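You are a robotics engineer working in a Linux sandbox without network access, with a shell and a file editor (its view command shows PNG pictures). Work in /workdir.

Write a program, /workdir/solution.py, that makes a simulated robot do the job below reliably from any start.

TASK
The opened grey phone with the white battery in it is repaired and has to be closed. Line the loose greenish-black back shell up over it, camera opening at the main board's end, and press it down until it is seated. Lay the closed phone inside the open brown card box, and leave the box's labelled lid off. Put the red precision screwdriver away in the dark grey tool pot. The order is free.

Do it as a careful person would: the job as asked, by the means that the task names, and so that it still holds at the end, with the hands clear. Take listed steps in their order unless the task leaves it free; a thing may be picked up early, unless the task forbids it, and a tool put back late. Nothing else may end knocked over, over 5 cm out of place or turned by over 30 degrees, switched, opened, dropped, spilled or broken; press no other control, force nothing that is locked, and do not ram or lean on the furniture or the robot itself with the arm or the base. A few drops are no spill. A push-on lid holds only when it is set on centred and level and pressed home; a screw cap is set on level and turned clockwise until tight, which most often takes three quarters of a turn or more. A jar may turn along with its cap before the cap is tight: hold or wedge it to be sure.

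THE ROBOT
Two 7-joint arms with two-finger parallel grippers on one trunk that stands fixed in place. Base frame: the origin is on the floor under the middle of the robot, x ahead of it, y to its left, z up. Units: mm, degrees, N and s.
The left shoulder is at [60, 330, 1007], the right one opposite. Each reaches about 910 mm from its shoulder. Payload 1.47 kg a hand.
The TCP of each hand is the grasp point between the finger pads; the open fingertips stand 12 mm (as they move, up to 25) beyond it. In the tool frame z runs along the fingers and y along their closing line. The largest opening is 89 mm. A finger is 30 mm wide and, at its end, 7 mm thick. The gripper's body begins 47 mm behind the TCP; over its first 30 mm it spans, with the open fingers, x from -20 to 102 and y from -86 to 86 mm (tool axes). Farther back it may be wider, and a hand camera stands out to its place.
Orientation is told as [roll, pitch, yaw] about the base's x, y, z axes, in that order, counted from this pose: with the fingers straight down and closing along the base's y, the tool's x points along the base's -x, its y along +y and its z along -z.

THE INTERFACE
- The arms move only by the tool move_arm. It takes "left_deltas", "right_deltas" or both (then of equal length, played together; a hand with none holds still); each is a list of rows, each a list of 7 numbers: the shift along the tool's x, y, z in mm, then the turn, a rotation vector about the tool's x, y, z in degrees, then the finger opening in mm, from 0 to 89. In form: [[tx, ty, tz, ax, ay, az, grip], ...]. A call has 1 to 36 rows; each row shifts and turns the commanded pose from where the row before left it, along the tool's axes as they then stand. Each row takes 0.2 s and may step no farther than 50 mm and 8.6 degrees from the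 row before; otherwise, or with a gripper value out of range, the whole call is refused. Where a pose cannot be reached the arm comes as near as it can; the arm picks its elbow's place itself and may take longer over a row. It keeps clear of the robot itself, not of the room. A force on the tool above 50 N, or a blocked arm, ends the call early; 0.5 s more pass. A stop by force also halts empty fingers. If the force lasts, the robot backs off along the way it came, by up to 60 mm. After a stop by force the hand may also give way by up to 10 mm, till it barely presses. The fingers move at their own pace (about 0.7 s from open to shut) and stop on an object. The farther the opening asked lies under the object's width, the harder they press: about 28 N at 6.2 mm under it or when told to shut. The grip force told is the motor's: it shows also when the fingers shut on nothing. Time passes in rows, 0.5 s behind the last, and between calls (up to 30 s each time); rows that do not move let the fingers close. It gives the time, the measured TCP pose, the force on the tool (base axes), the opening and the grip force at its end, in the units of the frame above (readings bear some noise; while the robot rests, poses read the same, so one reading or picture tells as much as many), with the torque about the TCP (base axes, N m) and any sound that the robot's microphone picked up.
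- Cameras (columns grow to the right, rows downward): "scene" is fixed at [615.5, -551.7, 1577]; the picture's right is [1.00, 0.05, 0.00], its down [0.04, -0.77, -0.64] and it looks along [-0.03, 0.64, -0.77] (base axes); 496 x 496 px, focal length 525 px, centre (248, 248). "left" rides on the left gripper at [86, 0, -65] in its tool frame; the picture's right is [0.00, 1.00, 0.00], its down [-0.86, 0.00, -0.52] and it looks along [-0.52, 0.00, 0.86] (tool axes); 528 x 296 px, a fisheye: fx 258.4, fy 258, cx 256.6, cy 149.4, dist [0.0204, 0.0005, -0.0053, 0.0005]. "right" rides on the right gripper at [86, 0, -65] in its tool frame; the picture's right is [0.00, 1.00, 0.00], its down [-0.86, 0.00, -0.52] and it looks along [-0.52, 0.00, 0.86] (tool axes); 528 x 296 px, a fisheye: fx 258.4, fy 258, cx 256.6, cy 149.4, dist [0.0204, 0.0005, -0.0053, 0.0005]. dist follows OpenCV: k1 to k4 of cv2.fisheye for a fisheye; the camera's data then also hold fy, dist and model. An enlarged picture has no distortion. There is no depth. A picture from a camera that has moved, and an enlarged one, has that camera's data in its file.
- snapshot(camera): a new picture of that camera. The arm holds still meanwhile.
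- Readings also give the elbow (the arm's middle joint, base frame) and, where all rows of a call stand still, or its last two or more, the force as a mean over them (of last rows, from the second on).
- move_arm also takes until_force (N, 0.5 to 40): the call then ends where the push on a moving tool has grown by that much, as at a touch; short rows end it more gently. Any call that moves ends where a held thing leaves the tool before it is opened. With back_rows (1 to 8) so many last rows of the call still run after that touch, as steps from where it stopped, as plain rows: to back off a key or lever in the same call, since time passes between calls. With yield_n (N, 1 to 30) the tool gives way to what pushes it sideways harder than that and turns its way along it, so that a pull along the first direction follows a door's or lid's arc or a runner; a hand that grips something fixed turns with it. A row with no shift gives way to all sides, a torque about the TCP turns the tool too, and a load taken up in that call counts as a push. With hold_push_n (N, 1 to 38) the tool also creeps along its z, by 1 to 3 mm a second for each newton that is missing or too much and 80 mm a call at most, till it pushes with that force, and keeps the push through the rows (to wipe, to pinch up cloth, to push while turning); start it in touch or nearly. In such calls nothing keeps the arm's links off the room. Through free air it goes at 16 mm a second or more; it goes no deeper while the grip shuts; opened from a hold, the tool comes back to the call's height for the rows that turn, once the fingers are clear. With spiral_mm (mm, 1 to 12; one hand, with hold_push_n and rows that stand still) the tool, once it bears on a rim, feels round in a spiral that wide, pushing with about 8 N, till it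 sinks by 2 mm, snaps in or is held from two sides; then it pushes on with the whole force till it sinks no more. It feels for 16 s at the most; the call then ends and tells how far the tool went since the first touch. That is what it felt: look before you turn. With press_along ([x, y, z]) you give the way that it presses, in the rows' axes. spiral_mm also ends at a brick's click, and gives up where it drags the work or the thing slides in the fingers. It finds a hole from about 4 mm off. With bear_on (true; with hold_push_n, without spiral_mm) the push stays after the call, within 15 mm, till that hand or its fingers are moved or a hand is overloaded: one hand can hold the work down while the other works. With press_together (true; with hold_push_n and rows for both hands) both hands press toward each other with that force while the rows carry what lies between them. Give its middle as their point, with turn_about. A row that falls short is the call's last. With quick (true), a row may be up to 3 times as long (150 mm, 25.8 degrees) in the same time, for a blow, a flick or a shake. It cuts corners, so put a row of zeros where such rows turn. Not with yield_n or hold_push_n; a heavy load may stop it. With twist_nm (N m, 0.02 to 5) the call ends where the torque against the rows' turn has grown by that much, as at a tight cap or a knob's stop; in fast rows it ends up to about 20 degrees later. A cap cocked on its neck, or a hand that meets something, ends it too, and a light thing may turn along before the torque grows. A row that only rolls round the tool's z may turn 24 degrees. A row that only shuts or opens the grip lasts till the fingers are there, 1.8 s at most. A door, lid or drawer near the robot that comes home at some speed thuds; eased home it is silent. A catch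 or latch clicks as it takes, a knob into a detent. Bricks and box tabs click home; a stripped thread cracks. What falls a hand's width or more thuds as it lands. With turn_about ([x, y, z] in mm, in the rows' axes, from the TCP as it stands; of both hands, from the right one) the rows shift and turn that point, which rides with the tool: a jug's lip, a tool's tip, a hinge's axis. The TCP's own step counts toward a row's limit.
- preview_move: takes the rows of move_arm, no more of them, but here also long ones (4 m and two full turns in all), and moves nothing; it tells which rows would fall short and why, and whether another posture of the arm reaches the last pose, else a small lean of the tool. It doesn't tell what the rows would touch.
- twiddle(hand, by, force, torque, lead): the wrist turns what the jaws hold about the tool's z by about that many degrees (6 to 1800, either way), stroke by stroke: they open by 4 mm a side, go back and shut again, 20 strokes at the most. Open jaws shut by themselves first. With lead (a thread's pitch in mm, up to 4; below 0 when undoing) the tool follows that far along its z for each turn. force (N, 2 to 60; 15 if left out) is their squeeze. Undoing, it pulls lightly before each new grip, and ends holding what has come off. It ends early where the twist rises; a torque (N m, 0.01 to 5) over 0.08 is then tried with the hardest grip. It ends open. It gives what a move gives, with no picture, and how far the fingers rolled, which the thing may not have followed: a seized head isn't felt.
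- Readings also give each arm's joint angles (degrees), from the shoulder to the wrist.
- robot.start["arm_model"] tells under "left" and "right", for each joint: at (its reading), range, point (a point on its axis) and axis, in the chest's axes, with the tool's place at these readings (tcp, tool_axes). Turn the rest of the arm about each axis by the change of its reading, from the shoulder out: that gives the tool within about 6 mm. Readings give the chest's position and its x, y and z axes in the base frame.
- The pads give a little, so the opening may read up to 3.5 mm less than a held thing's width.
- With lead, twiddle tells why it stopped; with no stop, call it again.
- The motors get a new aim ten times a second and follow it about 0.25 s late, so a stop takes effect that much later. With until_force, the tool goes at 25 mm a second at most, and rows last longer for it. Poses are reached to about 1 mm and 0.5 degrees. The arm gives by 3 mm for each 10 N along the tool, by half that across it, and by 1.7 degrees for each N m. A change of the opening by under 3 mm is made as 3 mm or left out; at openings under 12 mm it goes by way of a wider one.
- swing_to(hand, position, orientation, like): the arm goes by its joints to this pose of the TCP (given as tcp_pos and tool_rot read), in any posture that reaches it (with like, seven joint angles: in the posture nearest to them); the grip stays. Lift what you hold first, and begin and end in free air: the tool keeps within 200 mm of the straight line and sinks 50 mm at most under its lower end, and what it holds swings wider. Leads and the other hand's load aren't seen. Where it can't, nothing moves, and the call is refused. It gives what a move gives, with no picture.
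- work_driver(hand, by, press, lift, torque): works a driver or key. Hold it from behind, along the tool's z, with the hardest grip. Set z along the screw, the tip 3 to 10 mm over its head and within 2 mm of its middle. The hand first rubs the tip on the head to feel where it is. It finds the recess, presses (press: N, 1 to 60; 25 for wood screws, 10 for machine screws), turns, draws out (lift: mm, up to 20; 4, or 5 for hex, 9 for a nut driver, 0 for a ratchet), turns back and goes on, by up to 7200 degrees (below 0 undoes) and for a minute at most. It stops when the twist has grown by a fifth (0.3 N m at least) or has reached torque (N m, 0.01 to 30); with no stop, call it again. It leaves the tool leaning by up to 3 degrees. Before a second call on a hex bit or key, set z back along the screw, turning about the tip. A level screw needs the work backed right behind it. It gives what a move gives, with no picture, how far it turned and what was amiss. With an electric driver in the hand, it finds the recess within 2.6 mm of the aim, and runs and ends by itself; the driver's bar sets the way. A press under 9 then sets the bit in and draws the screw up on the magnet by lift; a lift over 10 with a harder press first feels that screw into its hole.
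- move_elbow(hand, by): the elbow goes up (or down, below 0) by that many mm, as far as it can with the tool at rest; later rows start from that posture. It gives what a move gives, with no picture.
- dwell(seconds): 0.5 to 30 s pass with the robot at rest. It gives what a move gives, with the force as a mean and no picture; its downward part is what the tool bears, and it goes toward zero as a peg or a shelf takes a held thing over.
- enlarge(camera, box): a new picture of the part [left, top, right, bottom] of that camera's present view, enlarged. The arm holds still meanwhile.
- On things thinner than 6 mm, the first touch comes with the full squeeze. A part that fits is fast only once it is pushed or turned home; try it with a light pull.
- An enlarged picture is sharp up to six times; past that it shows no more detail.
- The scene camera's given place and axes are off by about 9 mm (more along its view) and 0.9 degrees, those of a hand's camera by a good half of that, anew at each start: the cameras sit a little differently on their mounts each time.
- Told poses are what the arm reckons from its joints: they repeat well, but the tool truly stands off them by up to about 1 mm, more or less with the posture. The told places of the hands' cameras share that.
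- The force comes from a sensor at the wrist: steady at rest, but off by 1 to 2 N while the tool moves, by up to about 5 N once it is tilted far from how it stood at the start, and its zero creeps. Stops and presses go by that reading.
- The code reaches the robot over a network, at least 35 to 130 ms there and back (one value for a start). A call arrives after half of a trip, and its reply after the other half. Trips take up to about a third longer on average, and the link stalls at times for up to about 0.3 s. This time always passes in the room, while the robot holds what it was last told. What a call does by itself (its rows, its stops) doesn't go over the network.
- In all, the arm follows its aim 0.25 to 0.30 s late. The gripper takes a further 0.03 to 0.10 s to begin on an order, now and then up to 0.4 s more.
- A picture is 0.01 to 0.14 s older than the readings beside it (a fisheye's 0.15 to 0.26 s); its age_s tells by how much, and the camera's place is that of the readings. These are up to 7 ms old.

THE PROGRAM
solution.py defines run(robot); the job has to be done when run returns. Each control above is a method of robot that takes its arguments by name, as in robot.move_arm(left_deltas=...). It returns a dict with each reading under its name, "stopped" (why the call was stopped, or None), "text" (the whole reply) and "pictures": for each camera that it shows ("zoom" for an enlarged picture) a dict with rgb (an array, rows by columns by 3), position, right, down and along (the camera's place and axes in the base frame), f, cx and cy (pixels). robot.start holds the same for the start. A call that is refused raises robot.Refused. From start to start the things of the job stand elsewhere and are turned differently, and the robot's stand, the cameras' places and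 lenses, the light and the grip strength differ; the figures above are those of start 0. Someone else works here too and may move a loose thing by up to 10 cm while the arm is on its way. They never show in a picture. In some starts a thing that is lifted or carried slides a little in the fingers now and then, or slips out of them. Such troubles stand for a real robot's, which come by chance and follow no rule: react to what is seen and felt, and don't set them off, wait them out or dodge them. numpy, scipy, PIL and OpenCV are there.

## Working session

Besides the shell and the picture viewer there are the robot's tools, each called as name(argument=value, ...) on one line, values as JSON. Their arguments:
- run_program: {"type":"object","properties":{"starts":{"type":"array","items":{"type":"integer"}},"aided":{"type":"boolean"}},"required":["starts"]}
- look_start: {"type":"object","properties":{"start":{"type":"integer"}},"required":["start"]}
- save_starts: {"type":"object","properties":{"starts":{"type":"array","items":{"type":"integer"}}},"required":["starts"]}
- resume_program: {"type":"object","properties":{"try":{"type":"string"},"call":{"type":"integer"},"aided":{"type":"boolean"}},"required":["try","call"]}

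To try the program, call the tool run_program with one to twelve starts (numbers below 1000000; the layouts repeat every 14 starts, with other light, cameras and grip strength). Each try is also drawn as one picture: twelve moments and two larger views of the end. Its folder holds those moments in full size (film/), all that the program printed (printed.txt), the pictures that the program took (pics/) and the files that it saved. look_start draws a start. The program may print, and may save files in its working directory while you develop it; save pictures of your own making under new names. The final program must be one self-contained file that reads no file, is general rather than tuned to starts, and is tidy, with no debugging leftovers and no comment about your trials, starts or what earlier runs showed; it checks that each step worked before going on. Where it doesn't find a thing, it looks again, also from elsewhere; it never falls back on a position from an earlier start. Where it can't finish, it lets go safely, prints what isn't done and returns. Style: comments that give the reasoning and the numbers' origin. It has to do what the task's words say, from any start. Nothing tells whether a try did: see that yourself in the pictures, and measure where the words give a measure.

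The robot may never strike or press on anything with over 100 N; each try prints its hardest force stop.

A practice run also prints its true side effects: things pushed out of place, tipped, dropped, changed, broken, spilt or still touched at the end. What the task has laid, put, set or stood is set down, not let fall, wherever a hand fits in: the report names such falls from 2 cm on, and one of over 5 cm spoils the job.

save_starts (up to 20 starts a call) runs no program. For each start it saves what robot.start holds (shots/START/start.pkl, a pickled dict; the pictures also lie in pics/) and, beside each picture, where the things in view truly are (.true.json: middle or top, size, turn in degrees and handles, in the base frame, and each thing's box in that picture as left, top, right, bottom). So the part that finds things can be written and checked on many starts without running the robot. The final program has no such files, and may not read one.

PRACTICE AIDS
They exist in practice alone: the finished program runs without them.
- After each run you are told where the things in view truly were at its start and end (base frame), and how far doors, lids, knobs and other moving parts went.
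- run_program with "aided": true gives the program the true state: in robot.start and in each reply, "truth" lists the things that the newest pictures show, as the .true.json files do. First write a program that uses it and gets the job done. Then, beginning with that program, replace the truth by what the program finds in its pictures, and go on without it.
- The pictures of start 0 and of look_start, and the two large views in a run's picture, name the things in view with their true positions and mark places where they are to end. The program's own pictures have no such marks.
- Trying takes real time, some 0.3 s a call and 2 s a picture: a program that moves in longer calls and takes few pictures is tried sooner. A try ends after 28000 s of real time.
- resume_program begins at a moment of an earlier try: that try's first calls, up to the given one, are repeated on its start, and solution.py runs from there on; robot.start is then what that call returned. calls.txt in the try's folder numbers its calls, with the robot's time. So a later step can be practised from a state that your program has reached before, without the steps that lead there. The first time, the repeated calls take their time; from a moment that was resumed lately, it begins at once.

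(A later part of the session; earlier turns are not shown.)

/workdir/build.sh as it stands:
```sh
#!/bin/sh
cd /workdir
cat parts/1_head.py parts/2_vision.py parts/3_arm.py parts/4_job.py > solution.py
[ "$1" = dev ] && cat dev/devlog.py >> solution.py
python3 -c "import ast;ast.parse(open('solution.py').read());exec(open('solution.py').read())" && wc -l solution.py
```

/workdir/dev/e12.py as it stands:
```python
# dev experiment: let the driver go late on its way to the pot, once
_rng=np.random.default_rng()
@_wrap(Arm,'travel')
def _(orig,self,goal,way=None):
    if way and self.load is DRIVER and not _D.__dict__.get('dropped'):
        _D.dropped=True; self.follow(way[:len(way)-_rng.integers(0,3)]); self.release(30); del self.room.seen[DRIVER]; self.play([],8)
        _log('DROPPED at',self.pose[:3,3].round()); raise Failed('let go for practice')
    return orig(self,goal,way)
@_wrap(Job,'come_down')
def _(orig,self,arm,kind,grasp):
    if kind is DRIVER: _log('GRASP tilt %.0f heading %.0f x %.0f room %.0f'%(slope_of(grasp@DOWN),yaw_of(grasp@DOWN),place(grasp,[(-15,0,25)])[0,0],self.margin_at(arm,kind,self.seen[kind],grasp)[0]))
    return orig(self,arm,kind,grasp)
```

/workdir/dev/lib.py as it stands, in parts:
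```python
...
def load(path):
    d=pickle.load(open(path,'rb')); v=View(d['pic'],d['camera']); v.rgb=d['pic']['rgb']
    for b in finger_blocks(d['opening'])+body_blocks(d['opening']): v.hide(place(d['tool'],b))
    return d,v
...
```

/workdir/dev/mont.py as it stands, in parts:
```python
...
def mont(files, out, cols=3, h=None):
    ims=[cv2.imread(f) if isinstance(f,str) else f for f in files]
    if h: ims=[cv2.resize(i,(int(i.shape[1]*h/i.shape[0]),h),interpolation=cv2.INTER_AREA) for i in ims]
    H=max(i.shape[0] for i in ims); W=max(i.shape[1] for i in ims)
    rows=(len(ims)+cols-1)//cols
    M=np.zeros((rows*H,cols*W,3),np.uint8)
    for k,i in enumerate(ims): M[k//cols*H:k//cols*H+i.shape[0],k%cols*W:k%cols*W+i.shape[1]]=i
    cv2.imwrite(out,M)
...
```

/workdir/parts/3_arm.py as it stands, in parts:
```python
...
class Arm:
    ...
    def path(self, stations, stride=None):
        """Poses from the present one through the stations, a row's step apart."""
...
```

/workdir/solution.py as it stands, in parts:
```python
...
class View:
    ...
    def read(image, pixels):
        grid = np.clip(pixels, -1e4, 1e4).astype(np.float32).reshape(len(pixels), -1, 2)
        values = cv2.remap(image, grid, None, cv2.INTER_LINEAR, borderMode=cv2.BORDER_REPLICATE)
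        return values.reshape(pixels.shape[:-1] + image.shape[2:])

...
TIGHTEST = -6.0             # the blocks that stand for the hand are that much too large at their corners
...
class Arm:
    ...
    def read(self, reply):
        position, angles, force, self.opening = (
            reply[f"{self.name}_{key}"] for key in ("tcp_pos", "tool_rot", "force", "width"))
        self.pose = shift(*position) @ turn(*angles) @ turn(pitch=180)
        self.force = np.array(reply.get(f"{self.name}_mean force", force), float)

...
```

```bash
cd /workdir
./build.sh dev; cat dev/e12.py >> solution.py; python3 -c "exec(open('solution.py').read())"; python3 -c "print([(s,s%14) for s in (71,72,73,79,98,75,77,81,83,82)])"
```

```text
1481 solution.py
[(71, 1), (72, 2), (73, 3), (79, 9), (98, 0), (75, 5), (77, 7), (81, 11), (83, 13), (82, 12)]
```

run_program(starts=[85,86,87,93,71,98,75,81,83,79], aided=true)

```text
start 85: the program ran to its end; ended at 403 s after 180 calls; force stops 0; side effects: none; picture: runs/028_start85/film.png
truly, at the start (base frame, mm): opened grey phone middle [815.0, -29.0, 753.0], turned -90.0 degrees; brown card job box top [671.0, 194.0, 752.0], turned 76.0 degrees; red precision screwdriver middle [644.0, -71.0, 754.0], turned 0.0 degrees; grey tool pot middle [845.0, 226.0, 790.0], turned -53.0 degrees
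truly, at the end (base frame, mm): opened grey phone middle [672.0, 197.0, 757.0], turned -14.0 degrees; brown card job box top [671.0, 193.0, 752.0], turned 76.0 degrees; red precision screwdriver middle [952.0, 171.0, 754.0], turned -104.0 degrees; grey tool pot middle [845.0, 226.0, 790.0], turned -53.0 degrees; brown card job box lid middle [630.0, 500.0, 758.0], turned -90.0 degrees; blue bottle cap middle [838.0, 379.0, 1061.0], turned -50.0 degrees
truly, parts that move: grey phone power key slides from 0 (shut) to 1 (open) mm: -0 at the start, -0 to -0 on the way, -0 at the end; black phone power key slides from 0 (shut) to 1 (open) mm: -0 at the start, -0 to -0 on the way, -0 at the end; clear swing hood turns from 0 (shut) to 72 (open) degrees: -0 at the start, -0 to -0 on the way, -0 at the end
Done: close the phone. Done: lay the closed phone in the box. Trouble (put the screwdriver in the pot): let go for practice. Trouble (put the screwdriver in the pot): no hand can get at the screwdriver. Trouble (put the screwdriver in the pot): no hand can get at the screwdriver. Trouble (put the screwdriver in the pot): no hand can get at the screwdriver. Trouble (put the screwdriver in the pot): no hand can get at the screwdriver. Trouble (put the screwdriver in the pot): no hand can get at the screwdriver. Trouble (put the screwdriver in the pot): no hand can get at the screwdriver. Trouble (put the screwdriver in the pot): no hand can get at the screwdriver. Trouble (put the screwdriver in the pot): no hand can get at the screwdriver. Trouble (put the screwdriver in the pot): no hand can get at the screwdriver. Not done, or not seen to be done: put the screwdriver in the pot. | 47 pics 878 s real

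start 86: the program ran to its end; ended at 437 s after 183 calls; force stops 0; side effects: none; picture: runs/028_start86/film.png
truly, at the start (base frame, mm): opened grey phone middle [815.0, -79.0, 753.0], turned -90.0 degrees; brown card job box top [534.0, -79.0, 752.0], turned -81.0 degrees; red precision screwdriver middle [644.0, -121.0, 754.0], turned 0.0 degrees; grey tool pot middle [853.0, 157.0, 790.0], turned -126.0 degrees; brown card job box middle [534.0, -79.0, 767.0], turned -81.0 degrees; black back shell middle [690.0, -220.0, 754.0], turned -90.0 degrees
truly, at the end (base frame, mm): opened grey phone middle [536.0, -76.0, 757.0], turned 9.0 degrees; brown card job box top [536.0, -79.0, 752.0], turned -80.0 degrees; red precision screwdriver middle [825.0, 130.0, 801.0], turned -141.0 degrees; grey tool pot middle [853.0, 157.0, 790.0], turned -126.0 degrees; brown card job box lid middle [630.0, 450.0, 758.0], turned -90.0 degrees; blue bottle cap middle [838.0, 329.0, 1061.0], turned -50.0 degrees
truly, parts that move: grey phone power key slides from 0 (shut) to 1 (open) mm: -0 at the start, -0 to -0 on the way, -0 at the end; black phone power key slides from 0 (shut) to 1 (open) mm: -0 at the start, -0 to -0 on the way, -0 at the end; clear swing hood turns from 0 (shut) to 72 (open) degrees: -0 at the start, -0 to -0 on the way, -0 at the end
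Done: close the phone. Done: lay the closed phone in the box. Trouble (put the screwdriver in the pot): let go for practice. Trouble (put the screwdriver in the pot): the screwdriver is no longer where it was seen. Trouble (put the screwdriver in the pot): no hand can get at the screwdriver. Trouble (put the screwdriver in the pot): no hand can get at the screwdriver. Trouble (put the screwdriver in the pot): no hand can get at the screwdriver. Trouble (put the screwdriver in the pot): no hand can get at the screwdriver. Trouble (put the screwdriver in the pot): no hand can get at the screwdriver. Trouble (put the screwdriver in the pot): no hand can get at the screwdriver. Trouble (put the screwdriver in the pot): no hand can get at the screwdriver. Trouble (put the screwdriver in the pot): no hand can get at the screwdriver. Not done, or not seen to be done: put the screwdriver in the pot. | 49 pics 908 s real

start 87: the program ran to its end; ended at 433 s after 201 calls; force stops 0; side effects: black driver was pushed out of place; pry stick was pushed out of place; picture: runs/028_start87/film.png
truly, at the start (base frame, mm): opened grey phone middle [765.0, -79.0, 753.0], turned -90.0 degrees; brown card job box top [609.0, 73.0, 752.0], turned -136.0 degrees; red precision screwdriver middle [594.0, -121.0, 754.0], turned 0.0 degrees; grey tool pot middle [869.0, 178.0, 790.0], turned 83.0 degrees; brown card job box middle [609.0, 73.0, 767.0], turned -136.0 degrees; blue bottle cap middle [788.0, 329.0, 1061.0], turned -50.0 degrees; large water bottle middle [788.0, 329.0, 907.0], turned -50.0 degrees
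truly, at the end (base frame, mm): opened grey phone middle [611.0, 75.0, 757.0], turned -46.0 degrees; brown card job box top [609.0, 73.0, 752.0], turned -136.0 degrees; red precision screwdriver middle [866.0, 175.0, 796.0], turned -83.0 degrees; grey tool pot middle [869.0, 182.0, 790.0], turned 82.0 degrees; brown card job box lid middle [580.0, 450.0, 758.0], turned -90.0 degrees; blue bottle cap middle [788.0, 329.0, 1061.0], turned -50.0 degrees; large water bottle middle [788.0, 329.0, 907.0], turned -50.0 degrees
truly, parts that move: grey phone power key slides from 0 (shut) to 1 (open) mm: -0 at the start, -0 to -0 on the way, -0 at the end; black phone power key slides from 0 (shut) to 1 (open) mm: -0 at the start, -0 to -0 on the way, -0 at the end; watch bracelet end turns from 0 (shut) to 100 (open) degrees: -0 at the start, -0 to -0 on the way, -0 at the end; clear swing hood turns from 0 (shut) to 72 (open) degrees: -0 at the start, -0 to -0 on the way, -0 at the end
Done: close the phone. Done: lay the closed phone in the box. Trouble (put the screwdriver in the pot): the screwdriver has left the fingers. Trouble (put the screwdriver in the pot): let go for practice. Trouble (put the screwdriver in the pot): the fingers shut to 1.9 mm, not on the screwdriv Done: put the screwdriver in the pot. | 51 pics 903 s real

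start 93: the program ran to its end; ended at 551 s after 258 calls; force stops 0; side effects: none; picture: runs/028_start93/film.png
truly, at the start (base frame, mm): opened grey phone middle [815.0, -79.0, 753.0], turned -90.0 degrees; brown card job box top [685.0, 171.0, 752.0], turned 78.0 degrees; red precision screwdriver middle [644.0, -121.0, 754.0], turned 0.0 degrees; grey tool pot middle [918.0, 175.0, 790.0], turned -92.0 degrees; brown card job box middle [685.0, 171.0, 767.0], turned 78.0 degrees; blue bottle cap middle [838.0, 329.0, 1061.0], turned -50.0 degrees; brown card job box lid middle [630.0, 450.0, 758.0], turned -90.0 degrees
truly, at the end (base frame, mm): brown card job box top [685.0, 170.0, 752.0], turned 78.0 degrees; red precision screwdriver middle [927.0, 204.0, 796.0], turned 12.0 degrees; grey tool pot middle [925.0, 206.0, 790.0], turned -83.0 degrees; brown card job box lid middle [630.0, 450.0, 758.0], turned -90.0 degrees; blue bottle cap middle [838.0, 329.0, 1061.0], turned -50.0 degrees
truly, parts that move: grey phone power key slides from 0 (shut) to 1 (open) mm: -0 at the start, -0 to -0 on the way, -0 at the end; black phone power key slides from 0 (shut) to 1 (open) mm: -0 at the start, -0 to -0 on the way, -0 at the end; watch bracelet end turns from 0 (shut) to 100 (open) degrees: -0 at the start, -0 to -0 on the way, -0 at the end; clear swing hood turns from 0 (shut) to 72 (open) degrees: -0 at the start, -0 to -0 on the way, -0 at the end
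Done: close the phone. Done: lay the closed phone in the box. Trouble (put the screwdriver in the pot): let go for practice. Trouble (put the screwdriver in the pot): the fingers shut to 0.0 mm, not on the screwdriv Trouble (put the screwdriver in the pot): the fingers shut to 0.0 mm, not on the screwdriv Trouble (put the screwdriver in the pot): the screwdriver doesn't lie still within reach. Trouble (put the screwdriver in the pot): the screwdriver has left the fingers. Done: put the screwdriver in the pot. | 71 pics 1178 s real

start 71: the program ran to its end; ended at 380 s after 176 calls; force stops 0; side effects: none; picture: runs/028_start71/film.png
truly, at the start (base frame, mm): opened grey phone middle [815.0, -29.0, 753.0], turned -90.0 degrees; brown card job box top [671.0, 194.0, 752.0], turned 76.0 degrees; red precision screwdriver middle [644.0, -71.0, 754.0], turned 0.0 degrees; grey tool pot middle [845.0, 226.0, 790.0], turned -53.0 degrees; brown card job box middle [671.0, 194.0, 767.0], turned 76.0 degrees; black back shell middle [690.0, -170.0, 754.0], turned -90.0 degrees; blue bottle cap middle [838.0, 379.0, 1061.0], turned -50.0 degrees; brown card job box lid middle [630.0, 500.0, 758.0], turned -90.0 degrees; large water bottle middle [838.0, 379.0, 907.0], turned -50.0 degrees
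truly, at the end (base frame, mm): opened grey phone middle [671.0, 193.0, 757.0], turned -15.0 degrees; brown card job box top [671.0, 194.0, 752.0], turned 76.0 degrees; red precision screwdriver middle [851.0, 183.0, 754.0], turned 69.0 degrees; grey tool pot middle [845.0, 226.0, 790.0], turned -53.0 degrees; brown card job box lid middle [630.0, 500.0, 758.0], turned -90.0 degrees; blue bottle cap middle [838.0, 379.0, 1061.0], turned -50.0 degrees
truly, parts that move: grey phone power key slides from 0 (shut) to 1 (open) mm: -0 at the start, -0 to -0 on the way, -0 at the end; black phone power key slides from 0 (shut) to 1 (open) mm: -0 at the start, -0 to -0 on the way, -0 at the end; watch bracelet end turns from 0 (shut) to 100 (open) degrees: -0 at the start, -0 to -0 on the way, -0 at the end
Done: close the phone. Done: lay the closed phone in the box. Trouble (put the screwdriver in the pot): let go for practice. Trouble (put the screwdriver in the pot): no hand can get at the screwdriver. Trouble (put the screwdriver in the pot): no hand can get at the screwdriver. Trouble (put the screwdriver in the pot): no hand can get at the screwdriver. Trouble (put the screwdriver in the pot): no hand can get at the screwdriver. Trouble (put the screwdriver in the pot): no hand can get at the screwdriver. Trouble (put the screwdriver in the pot): no hand can get at the screwdriver. Trouble (put the screwdriver in the pot): no hand can get at the screwdriver. Trouble (put the screwdriver in the pot): no hand can get at the screwdriver. Trouble (put the screwdriver in the pot): no hand can get at the screwdriver. Not done, or not seen to be done: put the screwdriver in the pot. | 46 pics 802 s real

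start 98: the program ran to its end; ended at 502 s after 228 calls; force stops 0; side effects: tool pot was pushed out of place; picture: runs/028_start98/film.png
truly, at the start (base frame, mm): opened grey phone middle [765.0, -129.0, 753.0], turned -90.0 degrees; brown card job box top [511.0, 153.0, 752.0], turned 84.0 degrees; red precision screwdriver middle [594.0, -171.0, 754.0], turned 0.0 degrees; grey tool pot middle [874.0, 151.0, 790.0], turned 39.0 degrees; brown card job box middle [511.0, 153.0, 767.0], turned 84.0 degrees
truly, at the end (base frame, mm): opened grey phone middle [512.0, 156.0, 757.0], turned -5.0 degrees; brown card job box top [511.0, 153.0, 752.0], turned 84.0 degrees; red precision screwdriver middle [907.0, 209.0, 796.0], turned -127.0 degrees; grey tool pot middle [907.0, 212.0, 790.0], turned 28.0 degrees; brown card job box lid middle [580.0, 400.0, 758.0], turned -90.0 degrees; blue bottle cap middle [788.0, 279.0, 1061.0], turned -50.0 degrees; black main board middle [517.0, 205.0, 759.0], turned -5.0 degrees
truly, parts that move: grey phone power key slides from 0 (shut) to 1 (open) mm: -0 at the start, -0 to -0 on the way, -0 at the end; black phone power key slides from 0 (shut) to 1 (open) mm: -0 at the start, -0 to -0 on the way, -0 at the end; clear swing hood turns from 0 (shut) to 72 (open) degrees: -0 at the start, -0 to -0 on the way, -0 at the end
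Done: close the phone. Done: lay the closed phone in the box. Trouble (put the screwdriver in the pot): let go for practice. Trouble (put the screwdriver in the pot): the fingers shut to 0.0 mm, not on the screwdriv Trouble (put the screwdriver in the pot): the fingers shut to 0.0 mm, not on the screwdriv Trouble (put the screwdriver in the pot): the fingers shut to 0.0 mm, not on the screwdriv Trouble (put the screwdriver in the pot): the fingers shut to 0.0 mm, not on the screwdriv Done: put the screwdriver in the pot. | 60 pics 1017 s real

start 75: the program ran to its end; ended at 374 s after 178 calls; force stops 0; side effects: none; picture: runs/028_start75/film.png
truly, at the start (base frame, mm): opened grey phone middle [765.0, -79.0, 753.0], turned -90.0 degrees; brown card job box top [565.0, 93.0, 752.0], turned -61.0 degrees; red precision screwdriver middle [594.0, -121.0, 754.0], turned 0.0 degrees; grey tool pot middle [753.0, 131.0, 790.0], turned 176.0 degrees; black back shell middle [640.0, -220.0, 754.0], turned -90.0 degrees; brown card job box middle [565.0, 93.0, 767.0], turned -61.0 degrees; loudspeaker module middle [701.0, -99.0, 755.0], turned -90.0 degrees; white phone battery middle [751.0, -79.0, 755.0], turned -90.0 degrees
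truly, at the end (base frame, mm): opened grey phone middle [565.0, 90.0, 757.0], turned 28.0 degrees; brown card job box top [565.0, 93.0, 752.0], turned -61.0 degrees; red precision screwdriver middle [757.0, 126.0, 796.0], turned 40.0 degrees; grey tool pot middle [753.0, 132.0, 790.0], turned 176.0 degrees; brown card job box lid middle [580.0, 450.0, 758.0], turned -90.0 degrees; large water bottle middle [788.0, 329.0, 907.0], turned -50.0 degrees
truly, parts that move: grey phone power key slides from 0 (shut) to 1 (open) mm: -0 at the start, -0 to -0 on the way, -0 at the end; black phone power key slides from 0 (shut) to 1 (open) mm: -0 at the start, -0 to -0 on the way, -0 at the end
Done: close the phone. Done: lay the closed phone in the box. Trouble (put the screwdriver in the pot): let go for practice. Trouble (put the screwdriver in the pot): the fingers shut to 0.0 mm, not on the screwdriv Trouble (put the screwdriver in the pot): the fingers shut to 0.0 mm, not on the screwdriv Done: put the screwdriver in the pot. | 47 pics 778 s real

start 81: the program ran to its end; ended at 443 s after 202 calls; force stops 0; side effects: none; picture: runs/028_start81/film.png
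truly, at the start (base frame, mm): opened grey phone middle [765.0, -129.0, 753.0], turned -90.0 degrees; brown card job box top [619.0, 100.0, 752.0], turned 89.0 degrees; red precision screwdriver middle [594.0, -171.0, 754.0], turned 0.0 degrees; grey tool pot middle [804.0, 170.0, 790.0], turned 4.0 degrees; black back shell middle [640.0, -270.0, 754.0], turned -90.0 degrees; loudspeaker module middle [701.0, -149.0, 755.0], turned -90.0 degrees
truly, at the end (base frame, mm): opened grey phone middle [620.0, 103.0, 757.0], turned -1.0 degrees; brown card job box top [620.0, 99.0, 752.0], turned 89.0 degrees; red precision screwdriver middle [788.0, 161.0, 802.0], turned 95.0 degrees; grey tool pot middle [803.0, 170.0, 790.0], turned 4.0 degrees; brown card job box lid middle [580.0, 400.0, 758.0], turned -90.0 degrees; blue bottle cap middle [788.0, 279.0, 1061.0], turned -50.0 degrees
truly, parts that move: grey phone power key slides from 0 (shut) to 1 (open) mm: -0 at the start, -0 to -0 on the way, -0 at the end; black phone power key slides from 0 (shut) to 1 (open) mm: -0 at the start, -0 to -0 on the way, -0 at the end; clear swing hood turns from 0 (shut) to 72 (open) degrees: -0 at the start, -0 to -0 on the way, -0 at the end; watch bracelet end turns from 0 (shut) to 100 (open) degrees: -0 at the start, -0 to -0 on the way, -0 at the end
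Done: close the phone. Done: lay the closed phone in the box. Trouble (put the screwdriver in the pot): let go for practice. Trouble (put the screwdriver in the pot): no hand can get at the screwdriver. Trouble (put the screwdriver in the pot): the screwdriver is no longer where it was seen. Trouble (put the screwdriver in the pot): the screwdriver doesn't show in the pot. Done: put the screwdriver in the pot. | 63 pics 935 s real

start 83: the program ran to its end; ended at 268 s after 125 calls; force stops 0; side effects: none; picture: runs/028_start83/film.png
truly, at the start (base frame, mm): opened grey phone middle [765.0, -79.0, 753.0], turned -90.0 degrees; brown card job box top [484.0, 141.0, 752.0], turned -94.0 degrees; red precision screwdriver middle [594.0, -121.0, 754.0], turned 0.0 degrees; grey tool pot middle [767.0, 216.0, 790.0], turned -171.0 degrees; brown card job box middle [484.0, 141.0, 767.0], turned -94.0 degrees; blue bottle cap middle [788.0, 329.0, 1061.0], turned -50.0 degrees; black back shell middle [640.0, -220.0, 754.0], turned -90.0 degrees
truly, at the end (base frame, mm): opened grey phone middle [485.0, 143.0, 757.0], turned -3.0 degrees; brown card job box top [485.0, 139.0, 752.0], turned -93.0 degrees; red precision screwdriver middle [768.0, 210.0, 796.0], turned 107.0 degrees; grey tool pot middle [768.0, 216.0, 790.0], turned -171.0 degrees; brown card job box lid middle [580.0, 450.0, 758.0], turned -90.0 degrees; blue bottle cap middle [788.0, 329.0, 1061.0], turned -50.0 degrees; black main board middle [488.0, 193.0, 759.0], turned -3.0 degrees; large water bottle middle [788.0, 329.0, 907.0], turned -50.0 degrees
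truly, parts that move: grey phone power key slides from 0 (shut) to 1 (open) mm: -0 at the start, -0 to -0 on the way, -0 at the end; black phone power key slides from 0 (shut) to 1 (open) mm: -0 at the start, -0 to -0 on the way, -0 at the end; clear swing hood turns from 0 (shut) to 72 (open) degrees: -0 at the start, -0 to -0 on the way, -0 at the end
Done: close the phone. Done: lay the closed phone in the box. Trouble (put the screwdriver in the pot): let go for practice. Done: put the screwdriver in the pot. | 31 pics 564 s real

start 79: the program ran to its end; ended at 390 s after 181 calls; force stops 0; side effects: none; picture: runs/028_start79/film.png
truly, at the start (base frame, mm): opened grey phone middle [815.0, -79.0, 753.0], turned -90.0 degrees; brown card job box top [685.0, 171.0, 752.0], turned 78.0 degrees; red precision screwdriver middle [644.0, -121.0, 754.0], turned 0.0 degrees; grey tool pot middle [918.0, 175.0, 790.0], turned -92.0 degrees; black back shell middle [690.0, -220.0, 754.0], turned -90.0 degrees; loudspeaker module middle [751.0, -99.0, 755.0], turned -90.0 degrees
truly, at the end (base frame, mm): opened grey phone middle [685.0, 169.0, 757.0], turned -12.0 degrees; brown card job box top [685.0, 170.0, 752.0], turned 79.0 degrees; red precision screwdriver middle [932.0, 140.0, 754.0], turned 112.0 degrees; grey tool pot middle [918.0, 175.0, 790.0], turned -92.0 degrees; brown card job box lid middle [630.0, 450.0, 758.0], turned -90.0 degrees; blue bottle cap middle [838.0, 329.0, 1061.0], turned -50.0 degrees
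truly, parts that move: grey phone power key slides from 0 (shut) to 1 (open) mm: -0 at the start, -0 to -0 on the way, -0 at the end; black phone power key slides from 0 (shut) to 1 (open) mm: -0 at the start, -0 to -0 on the way, -0 at the end; watch bracelet end turns from 0 (shut) to 100 (open) degrees: -0 at the start, -0 to -0 on the way, -0 at the end; clear swing hood turns from 0 (shut) to 72 (open) degrees: -0 at the start, -0 to -0 on the way, -0 at the end
Done: close the phone. Done: lay the closed phone in the box. Trouble (put the screwdriver in the pot): let go for practice. Trouble (put the screwdriver in the pot): no hand can get at the screwdriver. Trouble (put the screwdriver in the pot): no hand can get at the screwdriver. Trouble (put the screwdriver in the pot): no hand can get at the screwdriver. Trouble (put the screwdriver in the pot): no hand can get at the screwdriver. Trouble (put the screwdriver in the pot): no hand can get at the screwdriver. Trouble (put the screwdriver in the pot): no hand can get at the screwdriver. Trouble (put the screwdriver in the pot): no hand can get at the screwdriver. Trouble (put the screwdriver in the pot): no hand can get at the screwdriver. Trouble (put the screwdriver in the pot): no hand can get at the screwdriver. Not done, or not seen to be done: put the screwdriver in the pot. | 46 pics 798 s real
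```

```bash
cd /workdir
grep -v " judge " runs/028_start87/log.txt | sed -n '/left the fingers/,$p' | cut -c1-170 | grep -v "find pot\|travel . \[ 420\|joints" | head -90
```

```text
Trouble (put the screwdriver in the pot): the screwdriver has left the fingers.
185   #98 r at [ 636.1 -123.6  801.9   -0.1    5.3   14.6] F [ 0.1 -0.2  0.7] w 0.0 STOP stopped in row 1 (right hand): the held thing left the tool; the commanded pose i
188  #99 travel l [ 560.  160. 1100.   -0.   31.    0.] n 8 m 15 top 1108 
191  v27 find screwdriver 0.86 c0.65 (664.6 -132.3 749.8 y18.5 t0)  T[665, -133, 754] y111.0 t88 z[745.0, 762.0]
199  #102 travel r [ 560. -160. 1100.   -0.   31.   -0.] n 8 m 15 top 1108 
202  v28 find screwdriver 0.89 c0.90 (659.9 -131.7 749.9 y20.7 t0)  T[665, -133, 754] y111.0 t88 z[745.0, 762.0]
202 PICK screwdriver left
202 GRASP tilt 20 heading 180 x -24 room 9
211  #105 travel l [ 616. -148.  823.   -0.  -20. -159.] n 25 m 9 top 1099 
225   #110 touch off [-0.1 -0.6 -0.   0.2 -0.1  0.1] z 778.4 stopped
226  v30 fit screwdriver 0.71 (664.7 -132.4 749.8 y20.9 t0)  T[665, -133, 754] y111.0 t88 z[745.0, 762.0]
228   #113 grip 10.0 tips z 750.3 Fz 0.1
230 picked True
242   #117 l at [755.1 158.1 948.    0.4  58.9 -16.2] F [ 1.04 -2.2  -0.54] w 30.0  thud
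245 DROPPED at [755. 158. 948.]
Trouble (put the screwdriver in the pot): let go for practice.
249  #120 travel l [ 560.  160. 1100.   -0.   31.    0.] n 8 m 15 top 1108 
252  v31 find screwdriver 0.75 c0.87 (858.4 111.4 750.0 y-142.2 t0)  T[859, 109, 754] y125.0 t89 z[746.0, 762.0]
260  #123 travel r [ 560. -160. 1100.   -0.   31.   -0.] n 8 m 15 top 1109 
263  v32 find screwdriver 0.89 c0.50 (853.4 107.8 750.0 y-141.1 t0)  T[859, 109, 754] y125.0 t89 z[746.0, 762.0]
263 PICK screwdriver left
263 GRASP tilt 53 heading 162 x 14 room 7
273  #126 travel l [832.  95. 822.  -0.  53.  21.] n 16 m 10 top 1093 
277  v34 find screwdriver 0.92 c0.57 (860.8 109.5 750.4 y-141.3 t0)  T[859, 109, 754] y125.0 t89 z[746.0, 762.0]
286   #133 touch off [-0.3  0.  -0.3 -0.1  0.1  0. ] z 776.6 stopped
287  v36 fit screwdriver 0.67 (860.0 109.6 751.9 y-140.9 t0)  T[859, 109, 754] y125.0 t89 z[746.0, 762.0]
289   #136 grip 1.9 tips z 751.7 Fz 1.4
Trouble (put the screwdriver in the pot): the fingers shut to 1.9 mm, not on the screwdriver.
297  #139 travel l [ 560.  160. 1100.   -0.   31.    0.] n 8 m 15 top 1110 
300  v37 find screwdriver 0.70 c0.63 (861.6 107.8 750.0 y-158.2 t0)  T[862, 106, 754] y109.0 t89 z[746.0, 762.0]
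304  #142 travel r [ 560. -160. 1100.   -0.   31.   -0.] n 8 m 15 top 1109 
306  v38 find screwdriver 0.87 c0.73 (855.9 104.5 749.7 y-159.5 t0)  T[862, 106, 754] y109.0 t89 z[746.0, 762.0]
306 PICK screwdriver left
306 GRASP tilt 53 heading 180 x 14 room 6
311  #145 travel l [832.  96. 822.  -0.  53.  21.] n 16 m 9 top 1092 
316  v40 find screwdriver 0.83 c0.57 (862.5 105.4 749.8 y-157.5 t0)  T[862, 106, 754] y109.0 t89 z[746.0, 762.0]
325   #152 touch off [ 0.9 -0.3  0.3  0.1 -0.1 -0.2] z 777.2 stopped
326  v42 fit screwdriver 0.64 (862.9 106.2 751.3 y-156.3 t0)  T[862, 106, 754] y109.0 t89 z[746.0, 762.0]
328   #155 grip 6.8 tips z 750.3 Fz 0.6
330 picked True
330  #156 travel l [622. -98. 802.  -0.  53. -86.] n 24 m 15 top 802 overbox 0
340   #159 touch off [ 0.3 -0.3  0.7  0.  -0.4 -0.1] z 777.9 stopped
343 PICK screwdriver right
343 GRASP tilt 5 heading 0 x -25 room 15
350  #162 travel r [ 625. -134.  821.   -0.    5.   94.] n 14 m 15 top 1089 
361   #167 touch off [ 0.3 -0.  -0.1  0.   0.  -0. ] z 775.8 stopped
362  v44 fit screwdriver 0.77 (624.4 -121.0 750.0 y96.8 t0)  T[624, -121, 754] y3.0 t88 z[745.0, 762.0]
364   #170 grip 6.8 tips z 750.1 Fz 0.8
366 picked True
366  #171 travel r [ 640. -125.  801.   -0.    5.   14.] n 11 m 15 top 802 overbox 0
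373   #174 touch off [-0.2  0.4  0.7 -0.2  0.  -0. ] z 776.9 stopped
377 PICK screwdriver left
377 GRASP tilt 20 heading 180 x -24 room 15
380  #177 travel l [ 608. -133.  823.   -0.  -20. -166.] n 26 m 15 top 1101 
394   #182 touch off [ 1.  -0.5  0.1  0.1  0.2  0.2] z 778.5 stopped
395  v46 fit screwdriver 0.73 (653.4 -119.7 749.7 y14.7 t0)  T[653, -120, 754] y-80.0 t88 z[745.0, 762.0]
398   #185 grip 10.0 tips z 750.1 Fz 0.2
399 picked True
399  #186 travel l [765. 199. 948.  -0.  59. -12.] n 42 m 13 top 948 overbox 0
410   swing 4
410  #192 travel l [861. 183. 949.  -0.  48. -12.] n 4 m 15 top 949 overbox 0
421   #195 touch off [ 1.2  0.5  1.  -0.6 -0.1  0.3] z 855.3 stopped
426  #197 travel l [767. 203. 949.   0.  59. -12.] n 3 m 15 top 949 
428   red True
Done: put the screwdriver in the pot.
```

View /workdir/runs/028_start87/film.png

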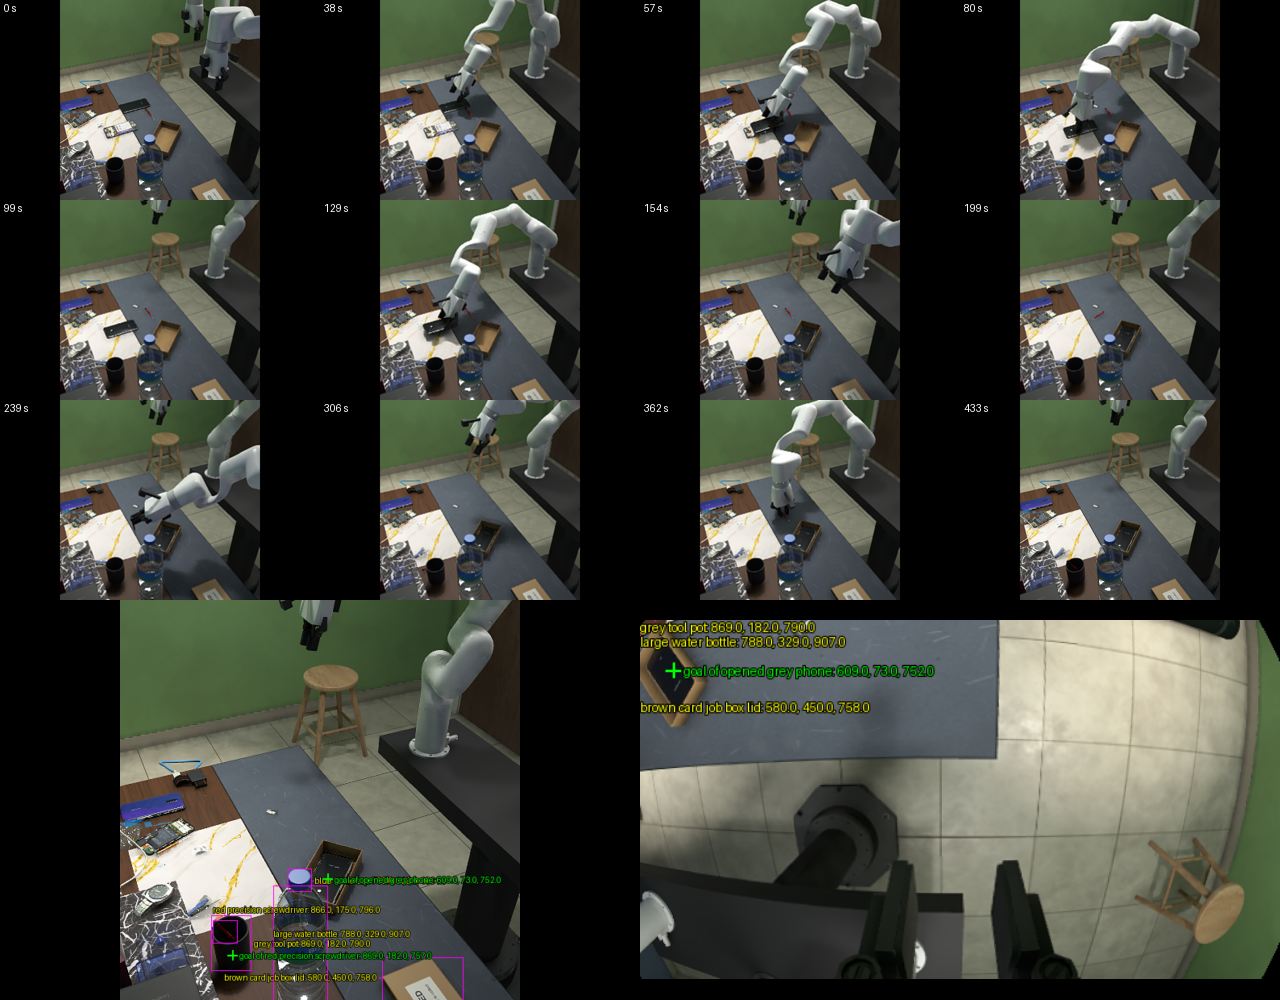

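```bash
cd /workdir/dev; python3 - <<'E'
from lib import *
import os
names={}
for f in sorted(glob.glob('../runs/028_start87/v*.pkl')):
    d=pickle.load(open(f,'rb'))
    for k,t in d['truth'].items(): names.setdefault(k,[]).append((f[-6:-4],[round(v) for v in t['centre']]))
for k,v in names.items(): print(k,v[0],v[-1])
E
ls ../runs/028_start87 | head -5; ls ../runs/028_start87/film; cat mont.py; python3 - <<'E'
import cv2,sys
sys.path.insert(0,'/workdir/dev')
from mont import mont
mont([cv2.imread('/workdir/runs/028_start87/v%02d.jpg'%n) for n in (27,31,32,34,37,38)],'/tmp/m.png',3)
E
```

```text
opened grey phone ('01', [765, -79, 753]) ('51', [611, 75, 757])
red precision screwdriver ('01', [594, -121, 754]) ('51', [866, 175, 796])
grey tool pot ('01', [869, 178, 790]) ('51', [869, 182, 790])
blue bottle cap ('01', [788, 329, 1061]) ('51', [788, 329, 1061])
large water bottle ('01', [788, 329, 907]) ('51', [788, 329, 907])
brown card job box ('01', [609, 73, 767]) ('51', [609, 73, 767])
brown card job box lid ('01', [580, 450, 758]) ('38', [580, 450, 758])
black back shell ('03', [640, -220, 754]) ('51', [611, 75, 759])
loudspeaker module ('03', [701, -98, 755]) ('46', [578, 16, 758])
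white phone battery ('03', [751, -79, 755]) ('51', [601, 65, 759])
black main board ('03', [815, -79, 755]) ('51', [647, 110, 759])
used tissue wad ('03', [846, -151, 753]) ('46', [846, -151, 753])
grey phone power key ('05', [797, -115, 754]) ('07', [797, -115, 754])
short side strap ('05', [772, -409, 757]) ('46', [772, -409, 757])
green main board ('05', [866, -250, 755]) ('46', [866, -250, 755])
black head mount plate ('05', [774, -444, 758]) ('07', [774, -444, 758])
opened black phone ('05', [909, -233, 753]) ('46', [909, -233, 753])
black phone battery ('05', [919, -229, 755]) ('46', [919, -229, 755])
orange precision screwdriver ('06', [900, -190, 754]) ('46', [900, -190, 754])
sim card tray ('08', [635, -215, 751]) ('38', [635, -215, 751])
masking tape scrap ('08', [636, -220, 750]) ('38', [636, -220, 750])
black phone power key ('08', [869, -213, 754]) ('15', [869, -213, 754])
fingerprint sensor ('08', [943, -136, 751]) ('46', [943, -136, 751])
blue pry stick ('10', [923, 65, 753]) ('42', [913, 36, 753])
small black screwdriver ('16', [904, 93, 753]) ('51', [884, 38, 753])
clear tool bag ('16', [925, 69, 755]) ('51', [914, 43, 754])
steel wristwatch ('33', [982, 113, 899]) ('51', [982, 113, 899])
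watch bracelet end ('33', [1010, 128, 897]) ('51', [1010, 128, 897])
white phone charger ('33', [1055, -3, 766]) ('42', [1055, -3, 766])
clear swing hood ('47', [992, 278, 943]) ('51', [992, 278, 943])
blue swing-hood box ('47', [1002, 278, 912]) ('51', [1002, 278, 912])
calls.txt
film
film.png
log.txt
pics
00_0s.png
01_38s.png
02_57s.png
03_80s.png
04_99s.png
05_129s.png
06_154s.png
07_199s.png
08_239s.png
09_306s.png
10_362s.png
11_433s.png
import sys, cv2, numpy as np
def mont(files, out, cols=3, h=None):
    ims=[cv2.imread(f) if isinstance(f,str) else f for f in files]
    if h: ims=[cv2.resize(i,(int(i.shape[1]*h/i.shape[0]),h),interpolation=cv2.INTER_AREA) for i in ims]
    H=max(i.shape[0] for i in ims); W=max(i.shape[1] for i in ims)
    rows=(len(ims)+cols-1)//cols
    M=np.zeros((rows*H,cols*W,3),np.uint8)
    for k,i in enumerate(ims): M[k//cols*H:k//cols*H+i.shape[0],k%cols*W:k%cols*W+i.shape[1]]=i
    cv2.imwrite(out,M)
if __name__=='__main__': mont(sys.argv[3:], sys.argv[1], int(sys.argv[2]))
```

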